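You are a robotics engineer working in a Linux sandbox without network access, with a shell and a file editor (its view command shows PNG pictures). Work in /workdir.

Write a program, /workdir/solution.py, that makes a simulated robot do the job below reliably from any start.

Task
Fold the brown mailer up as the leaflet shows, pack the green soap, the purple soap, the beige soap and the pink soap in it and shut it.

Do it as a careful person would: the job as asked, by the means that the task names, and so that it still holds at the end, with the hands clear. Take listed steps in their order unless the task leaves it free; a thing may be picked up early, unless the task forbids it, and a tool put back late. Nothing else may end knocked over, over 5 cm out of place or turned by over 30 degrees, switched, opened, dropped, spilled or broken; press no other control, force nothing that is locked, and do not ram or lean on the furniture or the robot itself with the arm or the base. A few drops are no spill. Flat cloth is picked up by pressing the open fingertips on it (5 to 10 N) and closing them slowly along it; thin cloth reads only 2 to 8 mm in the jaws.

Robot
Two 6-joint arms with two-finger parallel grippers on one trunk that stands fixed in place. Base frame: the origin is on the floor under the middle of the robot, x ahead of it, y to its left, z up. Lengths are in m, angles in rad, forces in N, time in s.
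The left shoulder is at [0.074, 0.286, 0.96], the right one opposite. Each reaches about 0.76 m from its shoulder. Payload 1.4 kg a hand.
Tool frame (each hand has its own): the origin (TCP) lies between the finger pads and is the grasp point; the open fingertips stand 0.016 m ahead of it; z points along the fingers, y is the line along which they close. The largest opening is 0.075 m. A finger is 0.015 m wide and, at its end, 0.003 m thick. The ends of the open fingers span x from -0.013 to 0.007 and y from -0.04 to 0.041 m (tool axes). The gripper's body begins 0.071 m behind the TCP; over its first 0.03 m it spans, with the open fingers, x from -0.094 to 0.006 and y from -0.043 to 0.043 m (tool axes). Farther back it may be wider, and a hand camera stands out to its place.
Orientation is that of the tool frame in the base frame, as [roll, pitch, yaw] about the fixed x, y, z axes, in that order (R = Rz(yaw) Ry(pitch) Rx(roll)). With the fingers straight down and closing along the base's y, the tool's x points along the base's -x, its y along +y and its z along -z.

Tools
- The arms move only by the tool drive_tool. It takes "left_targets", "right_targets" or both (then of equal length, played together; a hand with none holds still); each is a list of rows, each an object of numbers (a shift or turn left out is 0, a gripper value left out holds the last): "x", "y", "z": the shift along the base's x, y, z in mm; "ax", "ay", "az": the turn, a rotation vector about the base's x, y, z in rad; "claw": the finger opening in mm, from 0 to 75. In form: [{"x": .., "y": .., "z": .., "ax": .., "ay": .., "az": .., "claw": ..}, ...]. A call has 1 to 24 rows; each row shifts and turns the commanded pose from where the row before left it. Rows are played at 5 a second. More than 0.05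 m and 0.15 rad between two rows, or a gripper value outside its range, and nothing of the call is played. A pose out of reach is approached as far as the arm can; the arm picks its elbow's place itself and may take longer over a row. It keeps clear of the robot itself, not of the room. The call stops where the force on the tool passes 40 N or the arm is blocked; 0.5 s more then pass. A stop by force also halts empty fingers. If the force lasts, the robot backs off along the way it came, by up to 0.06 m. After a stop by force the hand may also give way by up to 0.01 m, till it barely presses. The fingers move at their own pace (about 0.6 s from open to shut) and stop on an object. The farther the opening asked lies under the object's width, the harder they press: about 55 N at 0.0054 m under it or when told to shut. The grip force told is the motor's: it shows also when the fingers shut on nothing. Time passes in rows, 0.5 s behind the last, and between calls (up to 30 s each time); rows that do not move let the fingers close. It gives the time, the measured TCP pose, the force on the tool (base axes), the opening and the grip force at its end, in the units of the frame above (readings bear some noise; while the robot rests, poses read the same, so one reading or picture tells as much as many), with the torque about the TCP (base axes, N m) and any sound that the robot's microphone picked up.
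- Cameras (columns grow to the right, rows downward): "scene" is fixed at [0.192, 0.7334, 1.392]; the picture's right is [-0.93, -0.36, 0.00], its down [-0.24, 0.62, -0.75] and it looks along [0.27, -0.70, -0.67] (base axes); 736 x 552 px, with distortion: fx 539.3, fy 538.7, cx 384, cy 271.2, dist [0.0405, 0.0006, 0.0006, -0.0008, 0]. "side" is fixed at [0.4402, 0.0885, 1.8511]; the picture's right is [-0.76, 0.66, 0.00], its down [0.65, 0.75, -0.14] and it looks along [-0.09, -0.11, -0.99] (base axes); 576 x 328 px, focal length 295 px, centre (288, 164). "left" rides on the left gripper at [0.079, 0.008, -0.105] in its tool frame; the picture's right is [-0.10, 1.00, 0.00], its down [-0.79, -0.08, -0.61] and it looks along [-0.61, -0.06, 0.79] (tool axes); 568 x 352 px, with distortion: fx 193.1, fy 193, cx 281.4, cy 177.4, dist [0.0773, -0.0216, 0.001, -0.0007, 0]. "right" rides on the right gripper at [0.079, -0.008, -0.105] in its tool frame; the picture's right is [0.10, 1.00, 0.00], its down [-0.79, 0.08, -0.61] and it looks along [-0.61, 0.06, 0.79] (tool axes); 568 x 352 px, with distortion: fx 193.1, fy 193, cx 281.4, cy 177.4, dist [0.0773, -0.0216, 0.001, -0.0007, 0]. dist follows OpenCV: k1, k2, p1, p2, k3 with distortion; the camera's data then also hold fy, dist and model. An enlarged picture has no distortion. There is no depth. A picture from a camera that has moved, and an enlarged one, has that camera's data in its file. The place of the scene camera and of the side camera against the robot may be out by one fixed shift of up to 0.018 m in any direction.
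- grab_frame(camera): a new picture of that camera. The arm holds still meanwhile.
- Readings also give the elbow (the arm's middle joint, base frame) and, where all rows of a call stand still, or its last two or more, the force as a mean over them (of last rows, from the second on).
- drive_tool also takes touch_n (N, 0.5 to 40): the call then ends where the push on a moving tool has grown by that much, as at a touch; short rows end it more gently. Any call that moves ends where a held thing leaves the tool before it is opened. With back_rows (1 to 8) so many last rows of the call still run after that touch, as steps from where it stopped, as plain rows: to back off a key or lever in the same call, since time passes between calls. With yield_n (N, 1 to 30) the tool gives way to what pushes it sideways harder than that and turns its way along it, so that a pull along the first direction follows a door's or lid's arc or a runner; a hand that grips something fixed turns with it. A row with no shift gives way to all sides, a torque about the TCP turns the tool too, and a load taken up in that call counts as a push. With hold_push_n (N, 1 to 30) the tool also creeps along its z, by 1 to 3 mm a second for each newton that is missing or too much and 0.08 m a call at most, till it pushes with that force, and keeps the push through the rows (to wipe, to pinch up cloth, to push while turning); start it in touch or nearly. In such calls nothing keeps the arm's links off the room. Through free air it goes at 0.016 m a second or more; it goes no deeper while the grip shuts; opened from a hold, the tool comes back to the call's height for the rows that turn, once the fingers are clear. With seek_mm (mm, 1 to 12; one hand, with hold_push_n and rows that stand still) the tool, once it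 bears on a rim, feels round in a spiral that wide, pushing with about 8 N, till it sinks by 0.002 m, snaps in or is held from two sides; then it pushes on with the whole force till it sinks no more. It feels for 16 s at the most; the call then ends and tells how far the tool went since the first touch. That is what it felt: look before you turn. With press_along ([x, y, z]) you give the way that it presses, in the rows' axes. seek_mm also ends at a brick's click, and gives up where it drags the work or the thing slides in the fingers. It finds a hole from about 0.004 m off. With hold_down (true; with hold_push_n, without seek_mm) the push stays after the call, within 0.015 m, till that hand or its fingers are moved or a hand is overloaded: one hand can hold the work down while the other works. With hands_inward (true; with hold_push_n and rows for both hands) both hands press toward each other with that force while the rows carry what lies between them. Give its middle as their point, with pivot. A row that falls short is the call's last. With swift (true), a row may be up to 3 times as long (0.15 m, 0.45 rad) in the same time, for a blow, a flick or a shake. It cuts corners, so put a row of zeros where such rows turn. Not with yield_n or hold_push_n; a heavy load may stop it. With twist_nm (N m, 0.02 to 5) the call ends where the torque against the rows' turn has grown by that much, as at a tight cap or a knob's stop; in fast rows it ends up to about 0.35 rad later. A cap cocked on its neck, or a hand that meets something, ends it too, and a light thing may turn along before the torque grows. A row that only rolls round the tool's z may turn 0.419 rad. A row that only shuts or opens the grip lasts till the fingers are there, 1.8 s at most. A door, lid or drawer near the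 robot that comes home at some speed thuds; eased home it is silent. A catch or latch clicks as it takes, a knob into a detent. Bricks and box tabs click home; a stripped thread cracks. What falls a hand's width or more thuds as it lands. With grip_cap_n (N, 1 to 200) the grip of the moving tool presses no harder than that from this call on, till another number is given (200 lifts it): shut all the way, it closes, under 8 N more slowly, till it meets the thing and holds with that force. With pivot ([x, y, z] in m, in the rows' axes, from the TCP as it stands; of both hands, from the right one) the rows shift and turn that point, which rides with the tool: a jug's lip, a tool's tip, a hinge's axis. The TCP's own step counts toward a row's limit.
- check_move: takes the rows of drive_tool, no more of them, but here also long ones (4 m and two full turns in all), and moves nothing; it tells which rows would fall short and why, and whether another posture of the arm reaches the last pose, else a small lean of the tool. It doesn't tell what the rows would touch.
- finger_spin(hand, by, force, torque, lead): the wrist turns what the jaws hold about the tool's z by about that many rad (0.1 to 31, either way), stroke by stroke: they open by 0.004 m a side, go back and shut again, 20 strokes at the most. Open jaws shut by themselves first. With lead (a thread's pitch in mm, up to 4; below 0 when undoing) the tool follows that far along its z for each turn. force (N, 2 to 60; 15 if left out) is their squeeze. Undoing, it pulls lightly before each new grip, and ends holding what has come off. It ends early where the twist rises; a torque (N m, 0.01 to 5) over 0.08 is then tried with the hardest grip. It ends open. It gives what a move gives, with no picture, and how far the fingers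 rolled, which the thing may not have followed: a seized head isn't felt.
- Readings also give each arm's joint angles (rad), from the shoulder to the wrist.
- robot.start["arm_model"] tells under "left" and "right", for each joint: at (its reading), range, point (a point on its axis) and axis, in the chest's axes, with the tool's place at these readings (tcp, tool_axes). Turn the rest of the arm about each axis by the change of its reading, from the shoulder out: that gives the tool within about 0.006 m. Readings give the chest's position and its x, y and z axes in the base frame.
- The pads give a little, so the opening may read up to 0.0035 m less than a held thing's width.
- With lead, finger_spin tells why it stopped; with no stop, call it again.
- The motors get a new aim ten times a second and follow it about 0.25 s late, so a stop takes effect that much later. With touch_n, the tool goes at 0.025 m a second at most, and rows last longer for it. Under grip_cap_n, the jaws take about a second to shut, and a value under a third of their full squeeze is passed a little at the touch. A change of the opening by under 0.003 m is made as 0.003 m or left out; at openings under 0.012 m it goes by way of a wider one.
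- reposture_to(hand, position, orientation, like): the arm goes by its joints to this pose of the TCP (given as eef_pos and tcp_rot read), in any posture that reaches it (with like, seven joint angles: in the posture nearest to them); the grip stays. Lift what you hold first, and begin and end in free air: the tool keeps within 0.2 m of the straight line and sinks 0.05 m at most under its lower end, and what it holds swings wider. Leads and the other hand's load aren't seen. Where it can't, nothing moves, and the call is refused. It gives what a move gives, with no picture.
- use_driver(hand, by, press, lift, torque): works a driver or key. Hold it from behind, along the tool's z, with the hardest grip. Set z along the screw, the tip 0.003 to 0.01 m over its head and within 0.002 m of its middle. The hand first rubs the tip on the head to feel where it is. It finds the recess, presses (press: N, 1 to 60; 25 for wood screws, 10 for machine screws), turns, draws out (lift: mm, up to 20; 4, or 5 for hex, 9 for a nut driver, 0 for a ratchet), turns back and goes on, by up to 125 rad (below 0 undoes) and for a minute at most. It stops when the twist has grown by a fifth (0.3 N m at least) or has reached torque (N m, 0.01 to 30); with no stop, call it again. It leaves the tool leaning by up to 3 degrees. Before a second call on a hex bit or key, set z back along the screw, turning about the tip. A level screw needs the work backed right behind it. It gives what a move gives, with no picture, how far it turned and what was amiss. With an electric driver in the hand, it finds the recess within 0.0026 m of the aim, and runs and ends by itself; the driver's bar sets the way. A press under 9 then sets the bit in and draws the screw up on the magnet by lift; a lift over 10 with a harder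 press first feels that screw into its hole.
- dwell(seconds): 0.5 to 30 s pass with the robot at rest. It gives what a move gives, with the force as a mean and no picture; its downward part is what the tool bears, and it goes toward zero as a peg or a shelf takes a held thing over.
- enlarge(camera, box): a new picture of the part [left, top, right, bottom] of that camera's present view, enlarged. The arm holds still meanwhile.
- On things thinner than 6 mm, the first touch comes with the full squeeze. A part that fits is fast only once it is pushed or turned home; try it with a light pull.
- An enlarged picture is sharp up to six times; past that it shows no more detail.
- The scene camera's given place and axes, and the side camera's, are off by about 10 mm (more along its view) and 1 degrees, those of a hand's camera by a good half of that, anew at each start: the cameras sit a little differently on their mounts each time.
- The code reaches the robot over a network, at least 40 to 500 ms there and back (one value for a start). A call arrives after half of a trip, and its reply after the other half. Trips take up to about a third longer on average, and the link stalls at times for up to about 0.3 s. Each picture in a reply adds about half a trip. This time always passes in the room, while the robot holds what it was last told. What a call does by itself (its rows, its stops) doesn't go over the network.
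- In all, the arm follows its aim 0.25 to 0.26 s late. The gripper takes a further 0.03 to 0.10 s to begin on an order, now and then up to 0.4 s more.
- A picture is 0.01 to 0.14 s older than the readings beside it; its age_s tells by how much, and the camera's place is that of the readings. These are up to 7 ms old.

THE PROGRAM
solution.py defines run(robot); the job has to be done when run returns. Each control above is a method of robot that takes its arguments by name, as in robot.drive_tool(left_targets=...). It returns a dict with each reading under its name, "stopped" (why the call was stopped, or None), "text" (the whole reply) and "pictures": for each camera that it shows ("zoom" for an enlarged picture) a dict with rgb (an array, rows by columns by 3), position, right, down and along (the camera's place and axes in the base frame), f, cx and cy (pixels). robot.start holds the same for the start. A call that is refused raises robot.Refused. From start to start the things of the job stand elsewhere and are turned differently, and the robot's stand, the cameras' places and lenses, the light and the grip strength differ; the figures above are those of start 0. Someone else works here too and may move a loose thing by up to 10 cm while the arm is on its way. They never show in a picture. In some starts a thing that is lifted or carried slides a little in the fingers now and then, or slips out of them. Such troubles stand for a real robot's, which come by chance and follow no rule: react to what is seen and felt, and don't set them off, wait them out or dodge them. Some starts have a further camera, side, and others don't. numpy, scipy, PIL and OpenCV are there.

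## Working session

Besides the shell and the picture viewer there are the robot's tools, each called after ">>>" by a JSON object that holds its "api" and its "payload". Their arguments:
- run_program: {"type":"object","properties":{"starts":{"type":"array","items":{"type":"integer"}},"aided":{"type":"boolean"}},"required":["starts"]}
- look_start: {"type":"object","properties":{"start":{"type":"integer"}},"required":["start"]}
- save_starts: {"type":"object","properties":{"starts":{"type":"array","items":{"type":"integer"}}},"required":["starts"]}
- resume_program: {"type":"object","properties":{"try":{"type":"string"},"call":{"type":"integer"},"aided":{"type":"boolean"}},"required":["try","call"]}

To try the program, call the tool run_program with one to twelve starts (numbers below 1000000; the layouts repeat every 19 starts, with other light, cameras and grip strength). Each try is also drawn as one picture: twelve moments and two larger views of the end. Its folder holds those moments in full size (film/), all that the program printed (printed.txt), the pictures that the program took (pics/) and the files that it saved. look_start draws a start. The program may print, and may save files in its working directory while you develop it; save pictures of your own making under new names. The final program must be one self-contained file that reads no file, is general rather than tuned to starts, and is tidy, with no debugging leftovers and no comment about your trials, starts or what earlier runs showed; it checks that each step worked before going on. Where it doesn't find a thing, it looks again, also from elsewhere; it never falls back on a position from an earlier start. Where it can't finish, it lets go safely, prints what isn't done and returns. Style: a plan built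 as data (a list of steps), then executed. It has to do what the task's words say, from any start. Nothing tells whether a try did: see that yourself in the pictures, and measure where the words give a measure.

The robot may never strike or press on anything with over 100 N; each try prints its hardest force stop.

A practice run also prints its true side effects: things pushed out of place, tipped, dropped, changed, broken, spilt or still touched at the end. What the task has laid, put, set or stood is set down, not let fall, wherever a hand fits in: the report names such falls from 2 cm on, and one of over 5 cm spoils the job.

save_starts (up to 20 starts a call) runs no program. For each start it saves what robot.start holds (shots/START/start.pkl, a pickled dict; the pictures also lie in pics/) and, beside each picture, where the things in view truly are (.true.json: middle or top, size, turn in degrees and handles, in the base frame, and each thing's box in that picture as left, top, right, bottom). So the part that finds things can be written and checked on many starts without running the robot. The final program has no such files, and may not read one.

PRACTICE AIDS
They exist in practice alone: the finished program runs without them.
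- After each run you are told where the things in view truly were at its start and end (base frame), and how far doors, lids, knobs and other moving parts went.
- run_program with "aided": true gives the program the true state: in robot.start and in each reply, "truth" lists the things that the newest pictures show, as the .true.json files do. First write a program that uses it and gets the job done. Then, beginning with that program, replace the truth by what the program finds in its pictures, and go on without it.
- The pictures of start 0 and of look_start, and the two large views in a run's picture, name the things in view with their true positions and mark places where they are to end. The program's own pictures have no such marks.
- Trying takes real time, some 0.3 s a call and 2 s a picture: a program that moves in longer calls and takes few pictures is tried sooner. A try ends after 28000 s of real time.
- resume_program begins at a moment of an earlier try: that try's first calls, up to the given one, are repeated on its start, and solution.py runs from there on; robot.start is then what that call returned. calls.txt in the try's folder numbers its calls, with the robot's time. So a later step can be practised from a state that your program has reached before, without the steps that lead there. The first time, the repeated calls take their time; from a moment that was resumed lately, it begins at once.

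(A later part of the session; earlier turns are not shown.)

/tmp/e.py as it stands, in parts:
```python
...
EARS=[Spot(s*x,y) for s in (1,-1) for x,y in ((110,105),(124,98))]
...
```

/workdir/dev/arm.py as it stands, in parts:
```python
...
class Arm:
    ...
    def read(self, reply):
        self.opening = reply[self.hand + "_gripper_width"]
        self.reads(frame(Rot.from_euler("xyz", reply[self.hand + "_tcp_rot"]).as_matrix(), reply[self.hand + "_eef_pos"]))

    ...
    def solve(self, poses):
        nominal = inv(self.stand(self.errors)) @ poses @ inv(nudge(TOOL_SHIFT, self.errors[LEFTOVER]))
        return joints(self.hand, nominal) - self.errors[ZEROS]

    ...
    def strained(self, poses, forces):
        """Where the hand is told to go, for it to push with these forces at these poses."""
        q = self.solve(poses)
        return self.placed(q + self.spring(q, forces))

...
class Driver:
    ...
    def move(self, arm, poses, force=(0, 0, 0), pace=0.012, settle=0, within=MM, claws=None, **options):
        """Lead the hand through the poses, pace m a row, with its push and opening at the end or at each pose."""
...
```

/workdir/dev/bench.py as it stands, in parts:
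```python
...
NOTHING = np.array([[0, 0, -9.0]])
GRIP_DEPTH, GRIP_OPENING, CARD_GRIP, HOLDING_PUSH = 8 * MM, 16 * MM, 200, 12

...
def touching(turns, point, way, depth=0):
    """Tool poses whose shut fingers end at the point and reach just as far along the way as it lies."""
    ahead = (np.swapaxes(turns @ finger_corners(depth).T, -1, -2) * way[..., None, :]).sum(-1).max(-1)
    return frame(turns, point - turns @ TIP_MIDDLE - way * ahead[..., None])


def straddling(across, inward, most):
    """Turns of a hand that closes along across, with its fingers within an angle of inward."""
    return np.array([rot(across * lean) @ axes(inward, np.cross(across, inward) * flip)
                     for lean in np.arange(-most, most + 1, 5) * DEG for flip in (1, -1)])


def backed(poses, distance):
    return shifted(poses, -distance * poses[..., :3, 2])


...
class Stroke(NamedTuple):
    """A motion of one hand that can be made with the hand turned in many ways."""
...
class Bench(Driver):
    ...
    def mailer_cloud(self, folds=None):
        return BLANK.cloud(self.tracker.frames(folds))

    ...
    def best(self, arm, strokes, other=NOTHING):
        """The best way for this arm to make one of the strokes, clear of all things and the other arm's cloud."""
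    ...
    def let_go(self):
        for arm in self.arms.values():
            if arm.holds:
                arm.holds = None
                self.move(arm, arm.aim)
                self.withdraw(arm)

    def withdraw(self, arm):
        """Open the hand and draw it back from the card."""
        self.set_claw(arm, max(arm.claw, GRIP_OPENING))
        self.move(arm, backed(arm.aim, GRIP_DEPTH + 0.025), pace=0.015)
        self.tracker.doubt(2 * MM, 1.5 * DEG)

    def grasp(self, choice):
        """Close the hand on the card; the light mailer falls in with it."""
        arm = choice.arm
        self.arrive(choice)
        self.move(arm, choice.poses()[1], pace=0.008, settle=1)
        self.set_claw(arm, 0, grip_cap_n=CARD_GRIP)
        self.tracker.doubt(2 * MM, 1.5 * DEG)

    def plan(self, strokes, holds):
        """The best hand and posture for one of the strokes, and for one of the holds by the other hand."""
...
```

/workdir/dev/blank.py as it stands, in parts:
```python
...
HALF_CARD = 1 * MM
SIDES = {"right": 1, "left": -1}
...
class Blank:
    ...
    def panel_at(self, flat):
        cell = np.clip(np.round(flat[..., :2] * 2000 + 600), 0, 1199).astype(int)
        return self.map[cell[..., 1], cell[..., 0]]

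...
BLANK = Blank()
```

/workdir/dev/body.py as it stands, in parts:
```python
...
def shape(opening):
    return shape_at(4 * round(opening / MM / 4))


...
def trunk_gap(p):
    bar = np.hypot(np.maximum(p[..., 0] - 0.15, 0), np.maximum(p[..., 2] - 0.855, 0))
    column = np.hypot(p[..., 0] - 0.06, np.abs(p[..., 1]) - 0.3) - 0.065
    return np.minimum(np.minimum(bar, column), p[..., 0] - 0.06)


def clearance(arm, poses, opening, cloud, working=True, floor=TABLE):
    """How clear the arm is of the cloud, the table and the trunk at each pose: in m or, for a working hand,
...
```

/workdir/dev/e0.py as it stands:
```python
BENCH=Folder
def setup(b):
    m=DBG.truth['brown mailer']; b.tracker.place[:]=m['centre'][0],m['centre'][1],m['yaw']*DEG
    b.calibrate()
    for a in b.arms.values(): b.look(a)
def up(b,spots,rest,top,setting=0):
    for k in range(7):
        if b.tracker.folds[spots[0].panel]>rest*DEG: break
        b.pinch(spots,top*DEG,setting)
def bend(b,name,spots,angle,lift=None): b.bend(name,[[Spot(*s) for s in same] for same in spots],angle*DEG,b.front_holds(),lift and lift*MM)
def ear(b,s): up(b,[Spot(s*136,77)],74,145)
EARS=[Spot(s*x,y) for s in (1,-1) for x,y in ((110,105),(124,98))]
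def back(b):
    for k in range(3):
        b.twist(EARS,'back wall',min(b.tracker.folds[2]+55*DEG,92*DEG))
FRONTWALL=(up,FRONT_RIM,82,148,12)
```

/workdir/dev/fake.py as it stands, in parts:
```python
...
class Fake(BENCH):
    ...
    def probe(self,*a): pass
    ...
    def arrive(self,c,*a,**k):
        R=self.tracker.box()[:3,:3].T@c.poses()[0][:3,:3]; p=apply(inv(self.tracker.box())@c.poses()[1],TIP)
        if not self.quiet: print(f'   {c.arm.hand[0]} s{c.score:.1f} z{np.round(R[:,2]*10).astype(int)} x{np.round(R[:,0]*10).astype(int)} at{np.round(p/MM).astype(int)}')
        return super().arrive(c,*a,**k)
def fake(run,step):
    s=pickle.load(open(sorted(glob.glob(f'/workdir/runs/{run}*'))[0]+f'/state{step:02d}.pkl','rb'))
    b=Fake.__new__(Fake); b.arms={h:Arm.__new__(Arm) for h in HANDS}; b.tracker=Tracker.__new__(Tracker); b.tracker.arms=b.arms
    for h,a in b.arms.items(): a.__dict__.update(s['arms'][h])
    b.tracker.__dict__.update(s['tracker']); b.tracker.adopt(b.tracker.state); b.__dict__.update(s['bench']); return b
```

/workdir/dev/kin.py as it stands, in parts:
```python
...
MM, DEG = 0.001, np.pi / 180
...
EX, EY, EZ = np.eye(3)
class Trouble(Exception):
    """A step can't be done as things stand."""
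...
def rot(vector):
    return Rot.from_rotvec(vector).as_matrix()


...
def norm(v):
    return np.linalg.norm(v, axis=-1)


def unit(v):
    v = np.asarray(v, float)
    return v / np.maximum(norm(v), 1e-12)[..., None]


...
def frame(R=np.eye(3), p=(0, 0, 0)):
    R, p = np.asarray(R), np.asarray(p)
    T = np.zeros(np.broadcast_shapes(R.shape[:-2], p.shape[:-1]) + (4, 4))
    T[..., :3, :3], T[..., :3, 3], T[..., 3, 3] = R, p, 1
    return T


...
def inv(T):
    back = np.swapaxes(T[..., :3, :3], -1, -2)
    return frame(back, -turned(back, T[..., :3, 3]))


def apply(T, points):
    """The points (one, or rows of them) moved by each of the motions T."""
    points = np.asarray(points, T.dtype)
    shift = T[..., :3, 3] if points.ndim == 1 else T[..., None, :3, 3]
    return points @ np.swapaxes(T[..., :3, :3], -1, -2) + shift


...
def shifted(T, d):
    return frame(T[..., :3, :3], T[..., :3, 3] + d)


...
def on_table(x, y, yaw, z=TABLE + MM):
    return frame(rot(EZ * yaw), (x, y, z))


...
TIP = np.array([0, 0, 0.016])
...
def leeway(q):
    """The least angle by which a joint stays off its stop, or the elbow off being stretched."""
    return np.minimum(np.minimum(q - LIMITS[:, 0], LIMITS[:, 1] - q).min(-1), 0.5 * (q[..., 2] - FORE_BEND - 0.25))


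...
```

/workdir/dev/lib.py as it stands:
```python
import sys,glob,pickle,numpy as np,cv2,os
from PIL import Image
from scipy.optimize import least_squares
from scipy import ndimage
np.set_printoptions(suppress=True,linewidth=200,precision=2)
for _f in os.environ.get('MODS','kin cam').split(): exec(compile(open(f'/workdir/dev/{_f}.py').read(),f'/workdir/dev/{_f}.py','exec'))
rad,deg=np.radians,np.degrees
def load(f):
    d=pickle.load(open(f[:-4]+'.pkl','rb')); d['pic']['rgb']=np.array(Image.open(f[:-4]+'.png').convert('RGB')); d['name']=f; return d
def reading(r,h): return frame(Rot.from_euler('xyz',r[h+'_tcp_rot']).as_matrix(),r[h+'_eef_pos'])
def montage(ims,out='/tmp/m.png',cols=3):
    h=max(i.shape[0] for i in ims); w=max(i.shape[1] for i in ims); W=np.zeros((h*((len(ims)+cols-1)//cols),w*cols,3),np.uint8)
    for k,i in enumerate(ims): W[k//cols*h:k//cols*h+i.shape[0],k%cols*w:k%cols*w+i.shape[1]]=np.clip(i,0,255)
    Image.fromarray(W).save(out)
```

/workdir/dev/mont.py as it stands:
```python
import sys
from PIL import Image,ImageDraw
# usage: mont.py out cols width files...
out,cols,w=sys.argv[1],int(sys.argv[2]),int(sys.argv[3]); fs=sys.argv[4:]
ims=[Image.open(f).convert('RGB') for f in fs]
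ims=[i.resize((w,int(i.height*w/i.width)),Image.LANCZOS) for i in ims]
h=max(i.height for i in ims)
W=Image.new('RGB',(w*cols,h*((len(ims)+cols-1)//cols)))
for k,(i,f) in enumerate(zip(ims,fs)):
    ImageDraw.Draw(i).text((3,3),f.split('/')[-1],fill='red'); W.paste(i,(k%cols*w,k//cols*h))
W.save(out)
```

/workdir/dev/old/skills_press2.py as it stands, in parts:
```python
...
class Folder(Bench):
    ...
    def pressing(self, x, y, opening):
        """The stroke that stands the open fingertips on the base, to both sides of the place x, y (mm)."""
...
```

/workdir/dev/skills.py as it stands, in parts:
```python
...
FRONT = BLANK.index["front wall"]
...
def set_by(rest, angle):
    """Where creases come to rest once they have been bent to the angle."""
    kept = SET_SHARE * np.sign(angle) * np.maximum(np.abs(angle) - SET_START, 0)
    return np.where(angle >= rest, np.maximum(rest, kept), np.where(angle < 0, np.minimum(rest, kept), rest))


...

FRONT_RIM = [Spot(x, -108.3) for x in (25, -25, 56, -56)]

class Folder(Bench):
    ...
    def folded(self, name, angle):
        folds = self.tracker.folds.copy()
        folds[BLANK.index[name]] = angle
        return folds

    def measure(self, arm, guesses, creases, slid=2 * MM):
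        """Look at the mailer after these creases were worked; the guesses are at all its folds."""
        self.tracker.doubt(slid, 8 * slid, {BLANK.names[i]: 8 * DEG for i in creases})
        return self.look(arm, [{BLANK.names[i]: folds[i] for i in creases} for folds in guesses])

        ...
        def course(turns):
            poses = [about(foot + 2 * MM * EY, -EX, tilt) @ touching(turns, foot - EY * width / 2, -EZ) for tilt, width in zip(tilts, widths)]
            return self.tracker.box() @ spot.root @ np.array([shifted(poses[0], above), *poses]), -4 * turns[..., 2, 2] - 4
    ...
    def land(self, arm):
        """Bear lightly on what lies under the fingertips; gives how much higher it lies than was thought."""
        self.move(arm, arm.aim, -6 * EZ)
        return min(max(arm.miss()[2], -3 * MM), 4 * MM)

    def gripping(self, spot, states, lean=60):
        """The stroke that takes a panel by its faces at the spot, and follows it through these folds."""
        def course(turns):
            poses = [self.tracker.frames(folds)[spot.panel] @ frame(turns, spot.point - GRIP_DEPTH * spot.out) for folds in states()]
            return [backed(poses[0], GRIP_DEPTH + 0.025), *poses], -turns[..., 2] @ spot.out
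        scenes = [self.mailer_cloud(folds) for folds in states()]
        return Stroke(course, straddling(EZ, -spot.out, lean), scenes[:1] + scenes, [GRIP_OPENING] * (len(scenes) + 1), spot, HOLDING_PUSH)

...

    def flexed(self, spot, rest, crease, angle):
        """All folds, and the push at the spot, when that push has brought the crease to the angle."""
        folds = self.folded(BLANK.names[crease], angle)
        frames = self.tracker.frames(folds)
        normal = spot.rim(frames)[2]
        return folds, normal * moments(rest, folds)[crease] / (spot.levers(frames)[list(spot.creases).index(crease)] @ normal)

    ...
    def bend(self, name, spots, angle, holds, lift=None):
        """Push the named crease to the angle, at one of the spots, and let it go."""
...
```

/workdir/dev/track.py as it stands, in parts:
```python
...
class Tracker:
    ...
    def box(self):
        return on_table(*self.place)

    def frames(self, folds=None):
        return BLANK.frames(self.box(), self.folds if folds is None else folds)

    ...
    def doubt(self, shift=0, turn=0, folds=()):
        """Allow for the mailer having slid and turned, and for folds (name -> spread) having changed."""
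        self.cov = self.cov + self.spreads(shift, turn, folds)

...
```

>>> {"api": "resume_program", "payload": {"try": "039_start11", "call": 76, "aided": true}}

```text
start 11: the program ran to its end; ended at 448 s after 214 calls; force stops 0; side effects: none; picture: runs/042_start11/film.png
truly, at the start (base frame, m): brown mailer middle [0.373, 0.154, 0.741], turned -109.0 degrees; green soap middle [0.428, -0.239, 0.754], turned 149.0 degrees; brown mailer inside top [0.377, 0.152, 0.742], turned -109.0 degrees; purple soap middle [0.358, -0.204, 0.754], turned 152.0 degrees; beige soap middle [0.396, -0.303, 0.754], turned 155.0 degrees; pink soap middle [0.326, -0.269, 0.754], turned 158.0 degrees; green soap tray middle [0.377, -0.254, 0.745], turned 154.0 degrees; brown mailer right front ear middle [0.261, 0.077, 0.741], turned to -0.0 degrees (shut 90.0, open 0.0); brown mailer right wall top middle [0.327, 0.019, 0.741], turned to 0.0 degrees (shut 90.0, open 0.0); brown mailer right inner wall middle [0.318, -0.008, 0.741], turned to 0.0 degrees (shut 90.0, open 0.0); brown mailer right outer wall middle [0.337, 0.046, 0.741], turned to -0.0 degrees (shut 90.0, open 0.0); brown mailer right back ear middle [0.415, 0.024, 0.741], turned to 0.0 degrees (shut 90.0, open 0.0); brown mailer front wall middle [0.295, 0.18, 0.741], turned to 0.0 degrees (shut 90.0, open 0.0); brown mailer back wall middle [0.451, 0.127, 0.741], turned to -0.0 degrees (shut 90.0, open 0.0); brown mailer right lid wing middle [0.498, 0.009, 0.741], turned to 0.0 degrees (shut 90.0, open 0.0); brown mailer left front ear middle [0.332, 0.283, 0.741], turned to -0.0 degrees (shut 90.0, open 0.0)
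truly, at the end (base frame, m): brown mailer middle [0.385, 0.154, 0.741], turned -106.0 degrees; green soap middle [0.428, -0.239, 0.754], turned 149.0 degrees; brown mailer inside top [0.389, 0.153, 0.743], turned -106.0 degrees; purple soap middle [0.358, -0.204, 0.754], turned 152.0 degrees; beige soap middle [0.396, -0.303, 0.754], turned 155.0 degrees; pink soap middle [0.326, -0.269, 0.754], turned 158.0 degrees; brown mailer left back ear middle [0.471, 0.224, 0.775], turned to 76.8 degrees (shut 90.0, open 0.0); brown mailer left outer wall middle [0.416, 0.264, 0.741], turned to 0.4 degrees (shut 90.0, open 0.0); brown mailer left lid wing middle [0.553, 0.207, 0.801], turned to 0.3 degrees (shut 90.0, open 0.0); brown mailer left wall top middle [0.423, 0.292, 0.742], turned to -0.0 degrees (shut 90.0, open 0.0); brown mailer back wall middle [0.46, 0.133, 0.756], turned to 33.3 degrees (shut 90.0, open 0.0); brown mailer left inner wall middle [0.431, 0.319, 0.742], turned to 0.0 degrees (shut 90.0, open 0.0); brown mailer left front ear middle [0.353, 0.276, 0.765], turned to -11.2 degrees (shut 90.0, open 0.0); brown mailer lid middle [0.525, 0.115, 0.8], turned to -0.2 degrees (shut 90.0, open 0.0); brown mailer front wall middle [0.328, 0.171, 0.767], turned to 83.6 degrees (shut 90.0, open 0.0); brown mailer tuck flap middle [0.588, 0.097, 0.843], turned to 0.0 degrees (shut 90.0, open 0.0)
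truly, parts that move: brown mailer right front ear turns from 90 (shut) to 0 (open) degrees: -0 at the start, -11.4 to -0 on the way, -11.4 at the end; brown mailer right wall top turns from 90 (shut) to 0 (open) degrees: 0 at the start, 0 to 0 on the way, 0 at the end; brown mailer right inner wall turns from 90 (shut) to 0 (open) degrees: 0 at the start, 0 to 0 on the way, 0 at the end; brown mailer right outer wall turns from 90 (shut) to 0 (open) degrees: -0 at the start, -0 to 0.5 on the way, 0.4 at the end; brown mailer right back ear turns from 90 (shut) to 0 (open) degrees: 0 at the start, 0 to 145.8 on the way, 76.6 at the end; brown mailer front wall turns from 90 (shut) to 0 (open) degrees: 0 at the start, 0 to 84.6 on the way, 83.6 at the end; brown mailer back wall turns from 90 (shut) to 0 (open) degrees: -0 at the start, -0 to 77.8 on the way, 33.3 at the end; brown mailer right lid wing turns from 90 (shut) to 0 (open) degrees: 0 at the start, 0 to 0.4 on the way, 0.3 at the end
[-7.1 -0.1 -7.1] w23.0 F[  2.7  -0.2 -21.4] lbe=64~0(145) M(378, 171, 741, -107, 0) est[ 380.5  169.8 -107.5]
  c222 look l 0.92/212 d1.4 tip[-76.5  77.6  58. ] F[0.  0.5 7.2] lbe=73~1(75) M(377, 170, 741, -108, 0) est[ 381.1  171.  -107.5]
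  c222 arrive l s2.2 z[  0   1 -10] x[  0 -10  -1]
  c224 look l 0.93/229 d0.9 tip[-74.6  76.3  63.5] F[0.4 1.2 2.9]
  c232 probe up tip[-47.8  78.4   9.2] z[-7.1  0.8 -7. ] w24.4 F[  1.6  -0.1 -21.2] lbe=73~0(146) M(379, 173, 741, -107, 0) est[ 381.4  171.  -107.4]
  c235 look l 0.91/251 d13.5 tip[-86.3  79.2  64.9] F[-0.1 -0.2  7.6] lbe=61~1(63) M(373, 156, 741, -107, 0) est[ 376.8  158.1 -107.3]
  c235 arrive l s2.2 z[  0   1 -10] x[  0 -10  -1]
  c237 look l 0.91/236 d0.3 tip[-84.1  76.5  60.2] F[-0.   0.9  2.8]
  c244 probe up tip[-52.2  77.6   8.8] z[-7.1  0.7 -7. ] w23.0 F[  2.6  -0.4 -21.7] lbe=61~1(142) M(374, 158, 741, -107, 0) est[ 376.9  158.  -107.2]
  c247 look l 0.90/231 d0.7 tip[-78.2  78.1  60.1] F[-0.1 -0.1  7.7] lbe=79~1(81) M(373, 157, 741, -107, 0) est[ 376.8  158.5 -107.1]
== 5 c247 t379 real288 cpu7 zoom ears
  c249 zoom ears
== 6 c249 t379 real290 cpu8 back
  c249 arrive l s1.3 z[  2  -1 -10] x[  0 -10   1]
  c251 look l 0.96/182 d0.4 tip[-97.9  93.3  51.7] F[ 1.4 -1.1 -1.1]
  c257 probe twisted tip[-84.3  43.2  39.3] z[ 2.1  7.2 -6.6] w1.4 F[ 0.5  4.6 -6. ] bw=0~0(51) lbe=79~1(76) M(359, 154, 741, -104, 0) est[ 377.1  158.4 -107.1]
  c261 look l 0.72/208 d4.6 tip[-90.1  57.2  63.3] F[-0.8 -2.9  6.3] bw=2~0(20) lbe=79~8(79) M(382, 155, 759, -106, 18) est[ 382.1  157.9 -106.6]
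  c261 arrive r s1.2 z[ -2  -1 -10] x[  0 -10   1]
  c264 look r 0.64/219 d7.9 tip[98.4 82.8 53.9] F[-1.2 -0.1 -0.2] lbe=76~2(79)
  c271 probe twisted tip[98.2 48.2 33.8] z[-2.2  6.8 -7. ] w1.4 F[-0.4  0.8 -2.3] bw=2~0(54) rbe=76~0(79) M(360, 150, 741, -103, 0) est[ 388.8  159.2 -106.2]
  c275 look r 0.91/191 d5.9 tip[92.6 68.7 58.9] F[ 1.2 -0.5  3. ] bw=23~0(23) rbe=76~8(77) M(380, 154, 741, -106, 0) est[ 387.3  153.6 -106. ]
  c275 arrive l s2.6 z[  2   0 -10] x[ -1 -10   0]
  c278 look l 0.87/172 d1.8 tip[-93.7  81.6  62.9] F[ 0.8  0.6 -1.5]
  c285 probe twisted tip[-83.4  37.2  31.8] z[ 2.4  7.7 -5.9] w1.4 F[  0.1   1.8 -12.3] bw=23~0(78) lbe=76~2(69) M(383, 141, 741, -100, 0) est[ 386.5  153.9 -106.1]
  c289 look l 0.92/171 d4.1 tip[-91.6  55.6  67.3] F[-0.9 -2.   7.5] bw=33~0(33) lbe=76~8(77) M(385, 154, 741, -106, 0) est[ 389.3  156.  -105.6]
== 7 c289 t447 real368 cpu9 zoom bw
  c290 zoom bw
== end c290 t447 real369
```

```bash
cd /workdir && grep -a 'probe up\|==' runs/042_start11/printed.txt | cut -c1-150 | head -16; grep -a -A1 'probe up' runs/042_start11/printed.txt | grep -a look | cut -c1-16,70-170; cd runs/042_start11; python3 ../../dev/mont.py /tmp/m.png 2 600 z0249_ears.png z0290_bw.png
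```

```text
== 3 c76 t0 real0 cpu0 ear 1
  c88 probe up tip[98.5 76.1 16.8] z[ 5.8  0.8 -8.1] w53.2 F[ -2.3   0.4 -16.9] rbe=0~0(41) M(372, 150, 741, -108, 0) est[ 377.6  149.  -108. ]
  c101 probe up tip[86.9 77.1 20.6] z[ 7.1  0.8 -7. ] w54.3 F[ -1.4   1.2 -18. ] M(372, 150, 741, -108, 0) est[ 378.1  151.4 -107.8]
  c114 probe up tip[90.3 77.  21.2] z[ 7.2  0.8 -6.9] w54.9 F[ -2.1   1.1 -18.1] rbe=15~1(28) M(375, 161, 741, -107, 0) est[ 378.2  151.7 -107.8]
  c127 probe up tip[94.  76.2 20.4] z[ 7.3  0.7 -6.8] w52.1 F[ -4.6  -0.6 -16.3] rbe=20~1(33) M(376, 166, 741, -107, 0) est[ 381.4  162.3 -107.4]
  c140 probe up tip[73.2 77.6  8. ] z[ 7.2  0.8 -6.9] w18.2 F[ -2.5  -0.7 -18.9] rbe=28~1(124)
  c152 probe up tip[50.2 78.   8.9] z[ 7.  -0.1 -7.1] w22.1 F[ -2.1  -0.3 -21.9] rbe=62~1(146) M(379, 172, 741, -107, 0) est[ 383.5  174.  -106.6]
== 4 c155 t240 real141 cpu5 ear -1
  c167 probe up tip[-97.   77.8  16.3] z[-5.7 -0.1 -8.2] w57.7 F[  2.2  -0.1 -15.8] lbe=0~0(45) M(380, 175, 741, -107, 0) est[ 383.3  174.2 -106.7]
  c180 probe up tip[-90.2  77.9  19. ] z[-7.2 -0.1 -7. ] w53.2 F[  2.7   0.1 -16.6] lbe=17~1(30) M(375, 167, 741, -108, 0) est[ 383.1  175.3 -106.7]
  c193 probe up tip[-83.4  79.2  17.4] z[-7.1 -0.  -7.1] w48.2 F[  2.3  -0.3 -16.5] lbe=25~1(89) M(376, 168, 741, -108, 0) est[ 379.   168.1 -107.6]
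  c206 probe up tip[-63.7  79.4   8.2] z[-7.  -0.1 -7.1] w22.1 F[  2.   -0.1 -19.9] lbe=42~1(130) M(377, 170, 741, -108, 0) est[ 379.8  169.2 -107.6]
  c219 probe up tip[-50.8  79.6   8.3] z[-7.1 -0.1 -7.1] w23.0 F[  2.7  -0.2 -21.4] lbe=64~0(145) M(378, 171, 741, -107, 0) est[ 380.5  169.8 -107.5]
  c232 probe up tip[-47.8  78.4   9.2] z[-7.1  0.8 -7. ] w24.4 F[  1.6  -0.1 -21.2] lbe=73~0(146) M(379, 173, 741, -107, 0) est[ 381.4  171.  -107.4]
  c244 probe up tip[-52.2  77.6   8.8] z[-7.1  0.7 -7. ] w23.0 F[  2.6  -0.4 -21.7] lbe=61~1(142) M(374, 158, 741, -107, 0) est[ 376.9  158.  -107.2]
== 5 c247 t379 real288 cpu7 zoom ears
  c91 look l 0.9be=15~1(16) M(373, 151, 741, -108, 0) est[ 378.1  151.4 -107.7]
  c104 look l 0.M(373, 152, 741, -108, 0) est[ 378.1  151.8 -107.8]
  c117 look l 0. rbe=21~1(20) M(376, 162, 741, -107, 0) est[ 381.2  162.2 -107.4]
  c130 look l 0.rbe=29~1(28) M(378, 171, 741, -107, 0) est[ 382.7  171.  -106.7]
  c143 look l 0.rbe=62~1(64) M(379, 174, 741, -107, 0) est[ 383.6  173.9 -106.6]
  c155 look l 0.=76~1(77) M(379, 173, 741, -107, 0) est[ 383.5  173.  -106.7]
  c170 look l 0.lbe=17~1(18) M(379, 175, 741, -107, 0) est[ 383.1  175.3 -106.7]
  c183 look l 0.lbe=25~1(26) M(375, 166, 741, -108, 0) est[ 379.1  168.3 -107.5]
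  c196 look l 0.lbe=42~1(44)
  c209 look l 0.=64~1(65) M(377, 168, 741, -108, 0) est[ 380.5  169.9 -107.5]
  c222 look l 0.=73~1(75) M(377, 170, 741, -108, 0) est[ 381.1  171.  -107.5]
  c235 look l 0. lbe=61~1(63) M(373, 156, 741, -107, 0) est[ 376.8  158.1 -107.3]
  c247 look l 0.lbe=79~1(81) M(373, 157, 741, -107, 0) est[ 376.8  158.5 -107.1]
```

View /tmp/m.png

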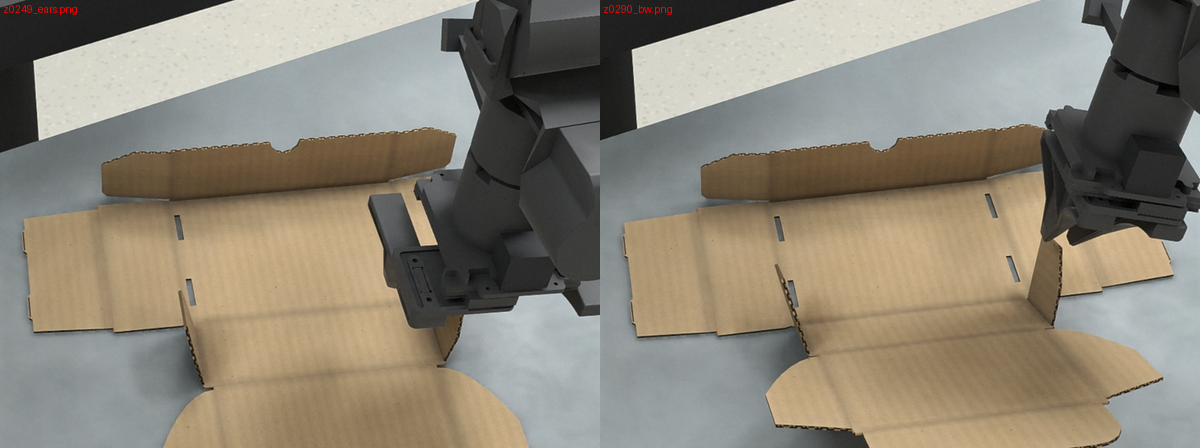

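```bash
cd /workdir && cat >> dev/fake.py <<'EOF'
def why(b,strokes,other=None):
    for st in strokes:
        poses,merit=st.course(st.turns); poses=np.array(poses); ok=np.nonzero(merit>-5)[0]
        if len(ok)>600: ok=ok[np.argsort(-merit[ok])[:600]]
        poses=poses[:,ok]; o=f'{getattr(st.about,"point",np.zeros(3))[:2]/MM} n{len(ok)}'
        for arm in b.arms.values():
            free=leeway(arm.solve(poses)).min(0)>0.07
            tr=trunk_gap(apply(arm.strained(poses[1:],-st.press*EZ),shape(st.openings[-1]).hull)).min((0,2))>0.025
            cl=np.array([clearance(arm,at,op,np.vstack([sc,b.things]+([] if other is None else [other]))) for at,op,sc in zip(poses,st.openings,st.scenes)])
            m=free&tr
            o+=f' | {arm.hand[0]} reach{free.sum()} +trunk{m.sum()} clear{(cl.min(0)>=1).sum()} best{cl.min(0).max():.1f} both{(m&(cl.min(0)>=1)).sum()}'+(f' {cl[:,m][:,cl[:,m].min(0).argmax()]}' if m.any() else '')
        print(o)
EOF
cat > /tmp/t.py <<'EOF'
exec(open('/workdir/dev/fake.py').read())
b=fake('042',7)
for pl in (None,(0.43,0.1,-90*DEG)):
  if pl: b.tracker.place[:]=pl
  for a in (85,92):
    print(pl,a); why(b,[b.gripping(s,lambda:[b.folded('back wall',x) for x in np.linspace(b.tracker.folds[2],a*DEG,3)]) for s in EARS])
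EOF
python3 /tmp/t.py
```

```text
None 85
[110. 105.] n50 | l reach2 +trunk2 clear1 best1.2 both1 [4.5 1.2 1.2 1.2] | r reach2 +trunk2 clear1 best1.2 both1 [4.5 1.2 1.2 1.2]
[124.  98.] n50 | l reach6 +trunk2 clear2 best1.8 both0 [ 4.1  2.5  2.  -3.6] | r reach8 +trunk8 clear2 best1.8 both2 [4.6 1.8 1.8 1.8]
[-110.  105.] n50 | l reach3 +trunk3 clear1 best1.2 both1 [4.5 1.2 1.2 1.2] | r reach0 +trunk0 clear1 best1.2 both0
[-124.   98.] n50 | l reach6 +trunk6 clear2 best1.6 both2 [4.6 1.6 1.6 1.6] | r reach0 +trunk0 clear2 best1.6 both0
None 92
[110. 105.] n50 | l reach2 +trunk2 clear0 best0.2 both0 [ 4.5  1.2  1.2 -0.1] | r reach2 +trunk2 clear0 best0.2 both0 [ 4.5  1.2  1.2 -0.1]
[124.  98.] n50 | l reach5 +trunk2 clear0 best0.6 both0 [ 4.2  2.6  2.5 -4.7] | r reach7 +trunk6 clear0 best0.6 both0 [4.6 1.8 1.8 0.1]
[-110.  105.] n50 | l reach3 +trunk3 clear0 best0.2 both0 [4.2 0.2 0.2 0.2] | r reach0 +trunk0 clear0 best0.2 both0
[-124.   98.] n50 | l reach4 +trunk4 clear0 best0.6 both0 [4.3 0.6 0.6 0.6] | r reach0 +trunk0 clear0 best0.6 both0
(0.43, 0.1, -1.5707963267948966) 85
[110. 105.] n50 | l reach0 +trunk0 clear1 best1.2 both0 | r reach0 +trunk0 clear1 best1.2 both0
[124.  98.] n50 | l reach3 +trunk3 clear2 best1.8 both0 [ 4.1  2.4  1.2 -5.1] | r reach4 +trunk4 clear2 best1.8 both0 [ 4.2  2.6  2.6 -2. ]
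[-110.  105.] n50 | l reach3 +trunk3 clear1 best1.2 both1 [4.5 1.2 1.2 1.2] | r reach0 +trunk0 clear1 best1.2 both0
[-124.   98.] n50 | l reach5 +trunk5 clear2 best1.6 both2 [4.6 1.6 1.6 1.6] | r reach0 +trunk0 clear2 best1.6 both0
(0.43, 0.1, -1.5707963267948966) 92
[110. 105.] n50 | l reach0 +trunk0 clear0 best0.2 both0 | r reach0 +trunk0 clear0 best0.2 both0
[124.  98.] n50 | l reach2 +trunk2 clear0 best0.6 both0 [ 4.1  2.4  1.2 -7.6] | r reach3 +trunk3 clear0 best0.6 both0 [ 4.2  2.6  2.5 -4.7]
[-110.  105.] n50 | l reach3 +trunk3 clear0 best0.2 both0 [4.2 0.2 0.2 0.2] | r reach0 +trunk0 clear0 best0.2 both0
[-124.   98.] n50 | l reach4 +trunk4 clear0 best0.6 both0 [4.3 0.6 0.6 0.6] | r reach0 +trunk0 clear0 best0.6 both0
```

```bash
cd /workdir && python3 - <<'EOF'
s=open('dev/skills.py').read()
a=s.index("    def gripping"); b=s.index("    def flexed")
s=s[:a]+'''    def gripping(self, grip, states):
        """The stroke that takes a panel by its faces, and follows it through these folds."""
        def course(turns):
            local = frame(turns, grip.tips - turns @ TIP)
            poses = [self.tracker.frames(folds)[grip.panel] @ local for folds in states()]
            return [backed(poses[0], GRIP_LEAVE), *poses], turns[..., 2] @ grip.inward
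        scenes = [self.mailer_cloud(folds) for folds in states()]
        return Stroke(course, straddling(EZ, grip.inward, grip.lean, 3), scenes[:1] + scenes, [GRIP_OPENING] * 2 + [4 * MM] * (len(scenes) - 1), grip, HOLDING_PUSH)

    def twist(self, grips, name, angle, keep=False):
        """Bend the named crease to the angle by a grip on a panel that it carries; the table takes the reaction."""
        crease, rest = BLANK.index[name], self.tracker.folds.copy()

        def states(count=3):
            return [self.folded(name, a) for a in np.linspace(rest[crease], angle, count)]
        self.let_go()
        work, _ = self.plan([self.gripping(grip, states) for grip in grips], ())
        arm, grip, angles = work.arm, work.stroke.about, np.linspace(rest[crease], angle, 12)
        self.grasp(work)
        poses = np.array(self.gripping(grip, lambda: states(12)).course(work.turn)[0])[1:]
        self.move(arm, poses, np.outer(np.interp(angles / DEG, [45, 90], [-5, -HOLDING_PUSH]), EZ))
        self.probe(arm, 'twisted')
        if keep:
            arm.holds = grip
            self.tracker.folds[crease] = angle
            return self.tracker.doubt(5 * MM, 3 * DEG, {name: 4 * DEG, BLANK.names[grip.panel]: 8 * DEG})
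        rest = set_by(rest, states()[-1])
        self.move(arm, poses[angles >= rest[crease]][::-1], -3 * EZ)
        self.withdraw(arm)
        self.measure(arm, [rest, self.tracker.folds], np.nonzero(BLANK.carries[:, grip.panel])[0][1:])

    def front_holds(self):
        return [self.gripping(grip, lambda: [self.tracker.folds]) for grip in FRONT_GRIPS]

'''+s[b:]
s=s.replace("FRONT_RIM = [","""class Grip:
    \"\"\"Where the fingertips lie on a panel that is held by its faces (mm, in the flat drawing), and how they point.\"\"\"

    def __init__(self, x, y, inward, lean):
        self.tips, self.inward, self.lean = np.array([x, y, 0]) * MM, unit([*inward, 0]), lean
        self.panel = BLANK.panel_at(self.tips)


FRONT_GRIPS = [Grip(x, -85, (0, 1), 54) for x in (30, -30, 55, -55)]
EAR_GRIPS = {side: [Grip(s * 112, 85, (-s, -0.85), 15)] for side, s in SIDES.items()}
FRONT_RIM = [""")
open('dev/skills.py','w').write(s)
s=open('dev/bench.py').read()
s=s.replace("def straddling(across, inward, most):","def straddling(across, inward, most, step=5):").replace("np.arange(-most, most + 1, 5)","np.arange(-most, most + 1, step)")
s=s.replace("GRIP_DEPTH, GRIP_OPENING, CARD_GRIP, HOLDING_PUSH = 8 * MM,","GRIP_LEAVE, GRIP_OPENING, CARD_GRIP, HOLDING_PUSH = 42 * MM,").replace("GRIP_DEPTH + 0.025","GRIP_LEAVE")
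open('dev/bench.py','w').write(s)
EOF
sed -i 's/getattr(st.about,"point",np.zeros(3))/getattr(st.about,"point",getattr(st.about,"tips",np.zeros(3)))/' dev/fake.py
cat > /tmp/t.py <<'EOF'
exec(open('/workdir/dev/fake.py').read())
b=fake('042',7)
for pl in (None,(0.43,0.1,-90*DEG),(0.40,0.0,-90*DEG)):
  if pl: b.tracker.place[:]=pl
  for a in (92,):
    print(pl,a); why(b,[b.gripping(s,lambda:[b.folded('back wall',x) for x in np.linspace(b.tracker.folds[2],a*DEG,3)]) for s in sum(EAR_GRIPS.values(),[])])
EOF
python3 /tmp/t.py
```

```text
None 92
[112.  85.] n22 | l reach4 +trunk0 clear0 best1.0 both0 | r reach5 +trunk0 clear0 best1.0 both0
[-112.   85.] n22 | l reach6 +trunk6 clear0 best1.0 both0 [5.  1.6 1.  1. ] | r reach0 +trunk0 clear0 best1.0 both0
(0.43, 0.1, -1.5707963267948966) 92
[112.  85.] n22 | l reach0 +trunk0 clear0 best1.0 both0 | r reach0 +trunk0 clear0 best1.0 both0
[-112.   85.] n22 | l reach5 +trunk5 clear0 best1.0 both0 [5.  1.6 1.  1. ] | r reach0 +trunk0 clear0 best1.0 both0
(0.4, 0.0, -1.5707963267948966) 92
[112.  85.] n22 | l reach0 +trunk0 clear0 best1.0 both0 | r reach5 +trunk5 clear0 best1.0 both0 [5.  1.7 1.  1. ]
[-112.   85.] n22 | l reach6 +trunk6 clear0 best1.0 both0 [5.  1.6 1.  1. ] | r reach0 +trunk0 clear0 best1.0 both0
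```

```bash
cd /workdir && python3 - <<'EOF'
s=open('dev/skills.py').read()
s=s.replace("""        scenes = [self.mailer_cloud(folds) for folds in states()]
        return Stroke(course, straddling(EZ, grip.inward, grip.lean, 3), scenes[:1] + scenes,""","""        scenes = [self.mailer_cloud(folds)[BLANK.skin_owner != grip.panel] for folds in states()]
        return Stroke(course, straddling(EZ, grip.inward, grip.lean, 3), [self.mailer_cloud()] + scenes,""")
s=s.replace("""    def flexed(""","""    def pressing(self, x, y, opening=0.07):
        \"\"\"The stroke that stands the open fingertips on the base, to both sides of the place x, y (mm).\"\"\"
        place = np.array([x * MM, y * MM, HALF_CARD])

        def course(turns):
            pose = self.tracker.box() @ touching(turns, place, -EZ)
            feet = np.abs(place) + np.abs(turns[..., 1]) * opening / 2
            return [shifted(backed(pose, 0.012), 0.012 * EZ), pose], np.where((feet[..., 0] < 0.08) & (feet[..., 1] < 0.05), -turns[..., 2, 2], -9)
        turns = np.vstack([straddling(rot(EZ * way) @ EX, -EZ, 45, 15) for way in np.arange(0, 180, 15) * DEG])
        return Stroke(course, turns, [self.mailer_cloud()[BLANK.skin_owner > 0]] * 2, [opening] * 2, None, HOLDING_PUSH)

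    def carrying(self, hold, places):
        \"\"\"A hold on the mailer that goes on to take it through these places.\"\"\"
        motions = [on_table(*place) @ inv(self.tracker.box()) for place in places]

        def course(turns):
            poses, merit = hold.course(turns)
            return [*poses, *(motion @ poses[-1] for motion in motions)], merit
        return hold._replace(course=course, scenes=hold.scenes + [NOTHING] * len(places), openings=hold.openings + hold.openings[-1:] * len(places))

    def carry(self, places):
        \"\"\"Slide the mailer along the places, as far as one hand can take it.\"\"\"
        self.let_go()
        gripped = self.tracker.folds[FRONT] > 60 * DEG
        holds = self.front_holds() if gripped else [self.pressing(x, y) for x, y in ((0, 10), (-40, 0), (40, 0))]
        for count in range(len(places), 0, -1):
            found = [self.best(arm, [self.carrying(hold, places[:count]) for hold in holds]) for arm in self.arms.values()]
            if any(found):
                break
        else:
            raise Trouble("no hand can move the mailer")
        work = max(filter(None, found), key=lambda choice: choice.score)
        arm, before = work.arm, self.tracker.place.copy()
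        if gripped:
            self.grasp(work)
        else:
            self.arrive(work)
            self.move(arm, work.poses()[1], pace=0.008)
            self.move(arm, shifted(arm.aim, self.land(arm) * EZ), -HOLDING_PUSH * EZ)
        held = inv(self.tracker.box()) @ arm.aim
        self.move(arm, [on_table(*place) @ held for place in places[:count]], arm.force)
        self.tracker.place[:] = places[count - 1]
        self.move(arm, arm.aim)
        self.withdraw(arm)
        self.measure(arm, [self.tracker.folds], [], 6 * MM)

    def flexed(""")
open('dev/skills.py','w').write(s)
EOF
cat >> dev/e0.py <<'EOF'
def go(b,x,y,yaw):
    for k in range(4):
        d=np.array([x,y,yaw*DEG])-b.tracker.place; n=int(max(norm(d[:2])/0.03,abs(d[2])/(10*DEG))+0.5)
        if n<1: break
        b.carry([b.tracker.place+d*(i+1)/n for i in range(n)])
def back(b,keep=False,side=('left','right')): b.twist(sum([EAR_GRIPS[s] for s in side],[]),'back wall',92*DEG,keep)
def fear(b,s): bend(b,s+' front ear',[[(SIDES[s]*124,-98)]],135)
def outer(b,s): bend(b,s+' outer wall',[[(SIDES[s]*195.3,y) for y in (-45,-10)]],88,40)
EOF
cat > /tmp/t.py <<'EOF'
exec(open('/workdir/dev/fake.py').read())
b=fake('042',7)
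for f,*a in [(go,0.41,0.05,-90),(back,),(fear,'right'),(fear,'left'),(outer,'right'),(outer,'left')]:
    print(f.__name__,a); t=time.time()
    try: f(b,*a)
    except Trouble as e: print(e)
    print(b.tracker.folds/DEG,round(time.time()-t,1))
EOF
python3 /tmp/t.py
```

```text
go [0.41, 0.05, -90]
   l s3.1 z[  1   1 -10] x[-10   0  -1] at[ 55 -60  29]
[ 0.  82.4 33.5  0.   0.  77.  -9.2  0.   0.   0.   0.  76.1  0.3  0.   0.   0.   0. ] 0.3
back []
   l s1.8 z[  2  -1 -10] x[ -1 -10   1] at[-91  65  39]
[ 0.  82.4 46.7  0.   0.  77.  -9.2  0.   0.   0.   0.  76.1  0.3  0.   0.   0.   0. ] 0.3
fear ['right']
   l s3.1 z[  2   1 -10] x[-10   0  -2] at[-55 -60  29]
   r s4.1 z[-4 -2 -9] x[ 7 -7 -2] at[117 -84  33]
[ 0.  82.4 46.7  0.   0.  77.  71.2  0.   0.   0.   0.  76.1  0.3  0.   0.   0.   0. ] 0.9
fear ['left']
   r s2.7 z[-5  1 -8] x[ 8  1 -5] at[ 55 -60  29]
   l s4.2 z[ 4  0 -9] x[-8 -4 -4] at[-119  -73   32]
[ 0.  82.4 46.7  0.   0.  77.  71.2  0.   0.   0.   0.  76.1 71.2  0.   0.   0.   0. ] 1.0
outer ['right']
   l s3.2 z[  1   1 -10] x[-10   0  -1] at[-55 -60  29]
   r s4.0 z[-7  0 -7] x[ 3 -9 -3] at[193 -10  -4]
[ 0.  82.4 46.7  0.   0.  77.  71.2 44.5  0.   0.   0.  76.1 71.2  0.   0.   0.   0. ] 0.7
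outer ['left']
   r s3.1 z[ -1   1 -10] x[10  0 -1] at[ 55 -60  29]
   l s4.0 z[ 7  0 -7] x[-3 -9 -3] at[-193  -10   -4]
[ 0.  82.4 46.7  0.   0.  77.  71.2 44.5  0.   0.   0.  76.1 71.2 44.5  0.   0.   0. ] 0.9
```

```bash
cd /workdir; wc -l dev/*.py; cat dev/e0.py; cat dev/build.py; cat dev/last.sh
```

```text
  169 dev/arm.py
  190 dev/bench.py
  108 dev/blank.py
  134 dev/body.py
    9 dev/build.py
   63 dev/cam.py
   92 dev/debug.py
   24 dev/e0.py
   46 dev/e1.py
   39 dev/e2.py
   32 dev/e3.py
   37 dev/fake.py
  159 dev/kin.py
   14 dev/lib.py
   11 dev/mont.py
   10 dev/plot.py
   26 dev/show.py
  280 dev/skills.py
  195 dev/track.py
 1638 total
BENCH=Folder
def setup(b):
    m=DBG.truth['brown mailer']; b.tracker.place[:]=m['centre'][0],m['centre'][1],m['yaw']*DEG
    b.calibrate()
    for a in b.arms.values(): b.look(a)
def up(b,spots,rest,top,setting=0):
    for k in range(7):
        if b.tracker.folds[spots[0].panel]>rest*DEG: break
        b.pinch(spots,top*DEG,setting)
def bend(b,name,spots,angle,lift=None): b.bend(name,[[Spot(*s) for s in same] for same in spots],angle*DEG,b.front_holds(),lift and lift*MM)
def ear(b,s): up(b,[Spot(s*136,77)],74,145)
EARS=[Spot(s*x,y) for s in (1,-1) for x,y in ((110,105),(124,98))]
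def back(b):
    for k in range(3):
        b.twist(EARS,'back wall',min(b.tracker.folds[2]+55*DEG,92*DEG))
FRONTWALL=(up,FRONT_RIM,82,148,12)
def go(b,x,y,yaw):
    for k in range(4):
        d=np.array([x,y,yaw*DEG])-b.tracker.place; n=int(max(norm(d[:2])/0.03,abs(d[2])/(10*DEG))+0.5)
        if n<1: break
        b.carry([b.tracker.place+d*(i+1)/n for i in range(n)])
def back(b,keep=False,side=('left','right')): b.twist(sum([EAR_GRIPS[s] for s in side],[]),'back wall',92*DEG,keep)
def fear(b,s): bend(b,s+' front ear',[[(SIDES[s]*124,-98)]],135)
def outer(b,s): bend(b,s+' outer wall',[[(SIDES[s]*195.3,y) for y in (-45,-10)]],88,40)
import sys,glob,pickle,base64,zlib,ast,os
# build.py exp.py [run step]
mods=os.environ.get('MODS','kin cam blank body arm track bench skills').split()
src=''.join(open(f'/workdir/dev/{m}.py').read() for m in mods)+open('/workdir/dev/debug.py').read()+'\n'+open(sys.argv[1]).read()
st=''
if len(sys.argv)>2:
    d=sorted(glob.glob(f'/workdir/runs/{sys.argv[2]}*'))[0]; raw=open(f'{d}/state{int(sys.argv[3]):02d}.pkl','rb').read(); st=base64.b64encode(zlib.compress(raw)).decode()
    print('resume',os.path.basename(d),'call',pickle.loads(raw)['calls'])
src+=f'\nSTATE={st!r}\n'; ast.parse(src); open('/workdir/solution.py','w').write(src)
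#!/bin/bash
rm -f /tmp/m.png; cd /workdir; d=$(ls -d runs/* | tail -1); echo $d; cut -c1-${W:-220} $d/printed.txt | tail -${T:-200}
[ -n "$1" ] && (cd $d; python3 ../../dev/mont.py /tmp/m.png ${C:-4} ${P:-500} $(ls $@))
exit 0
```

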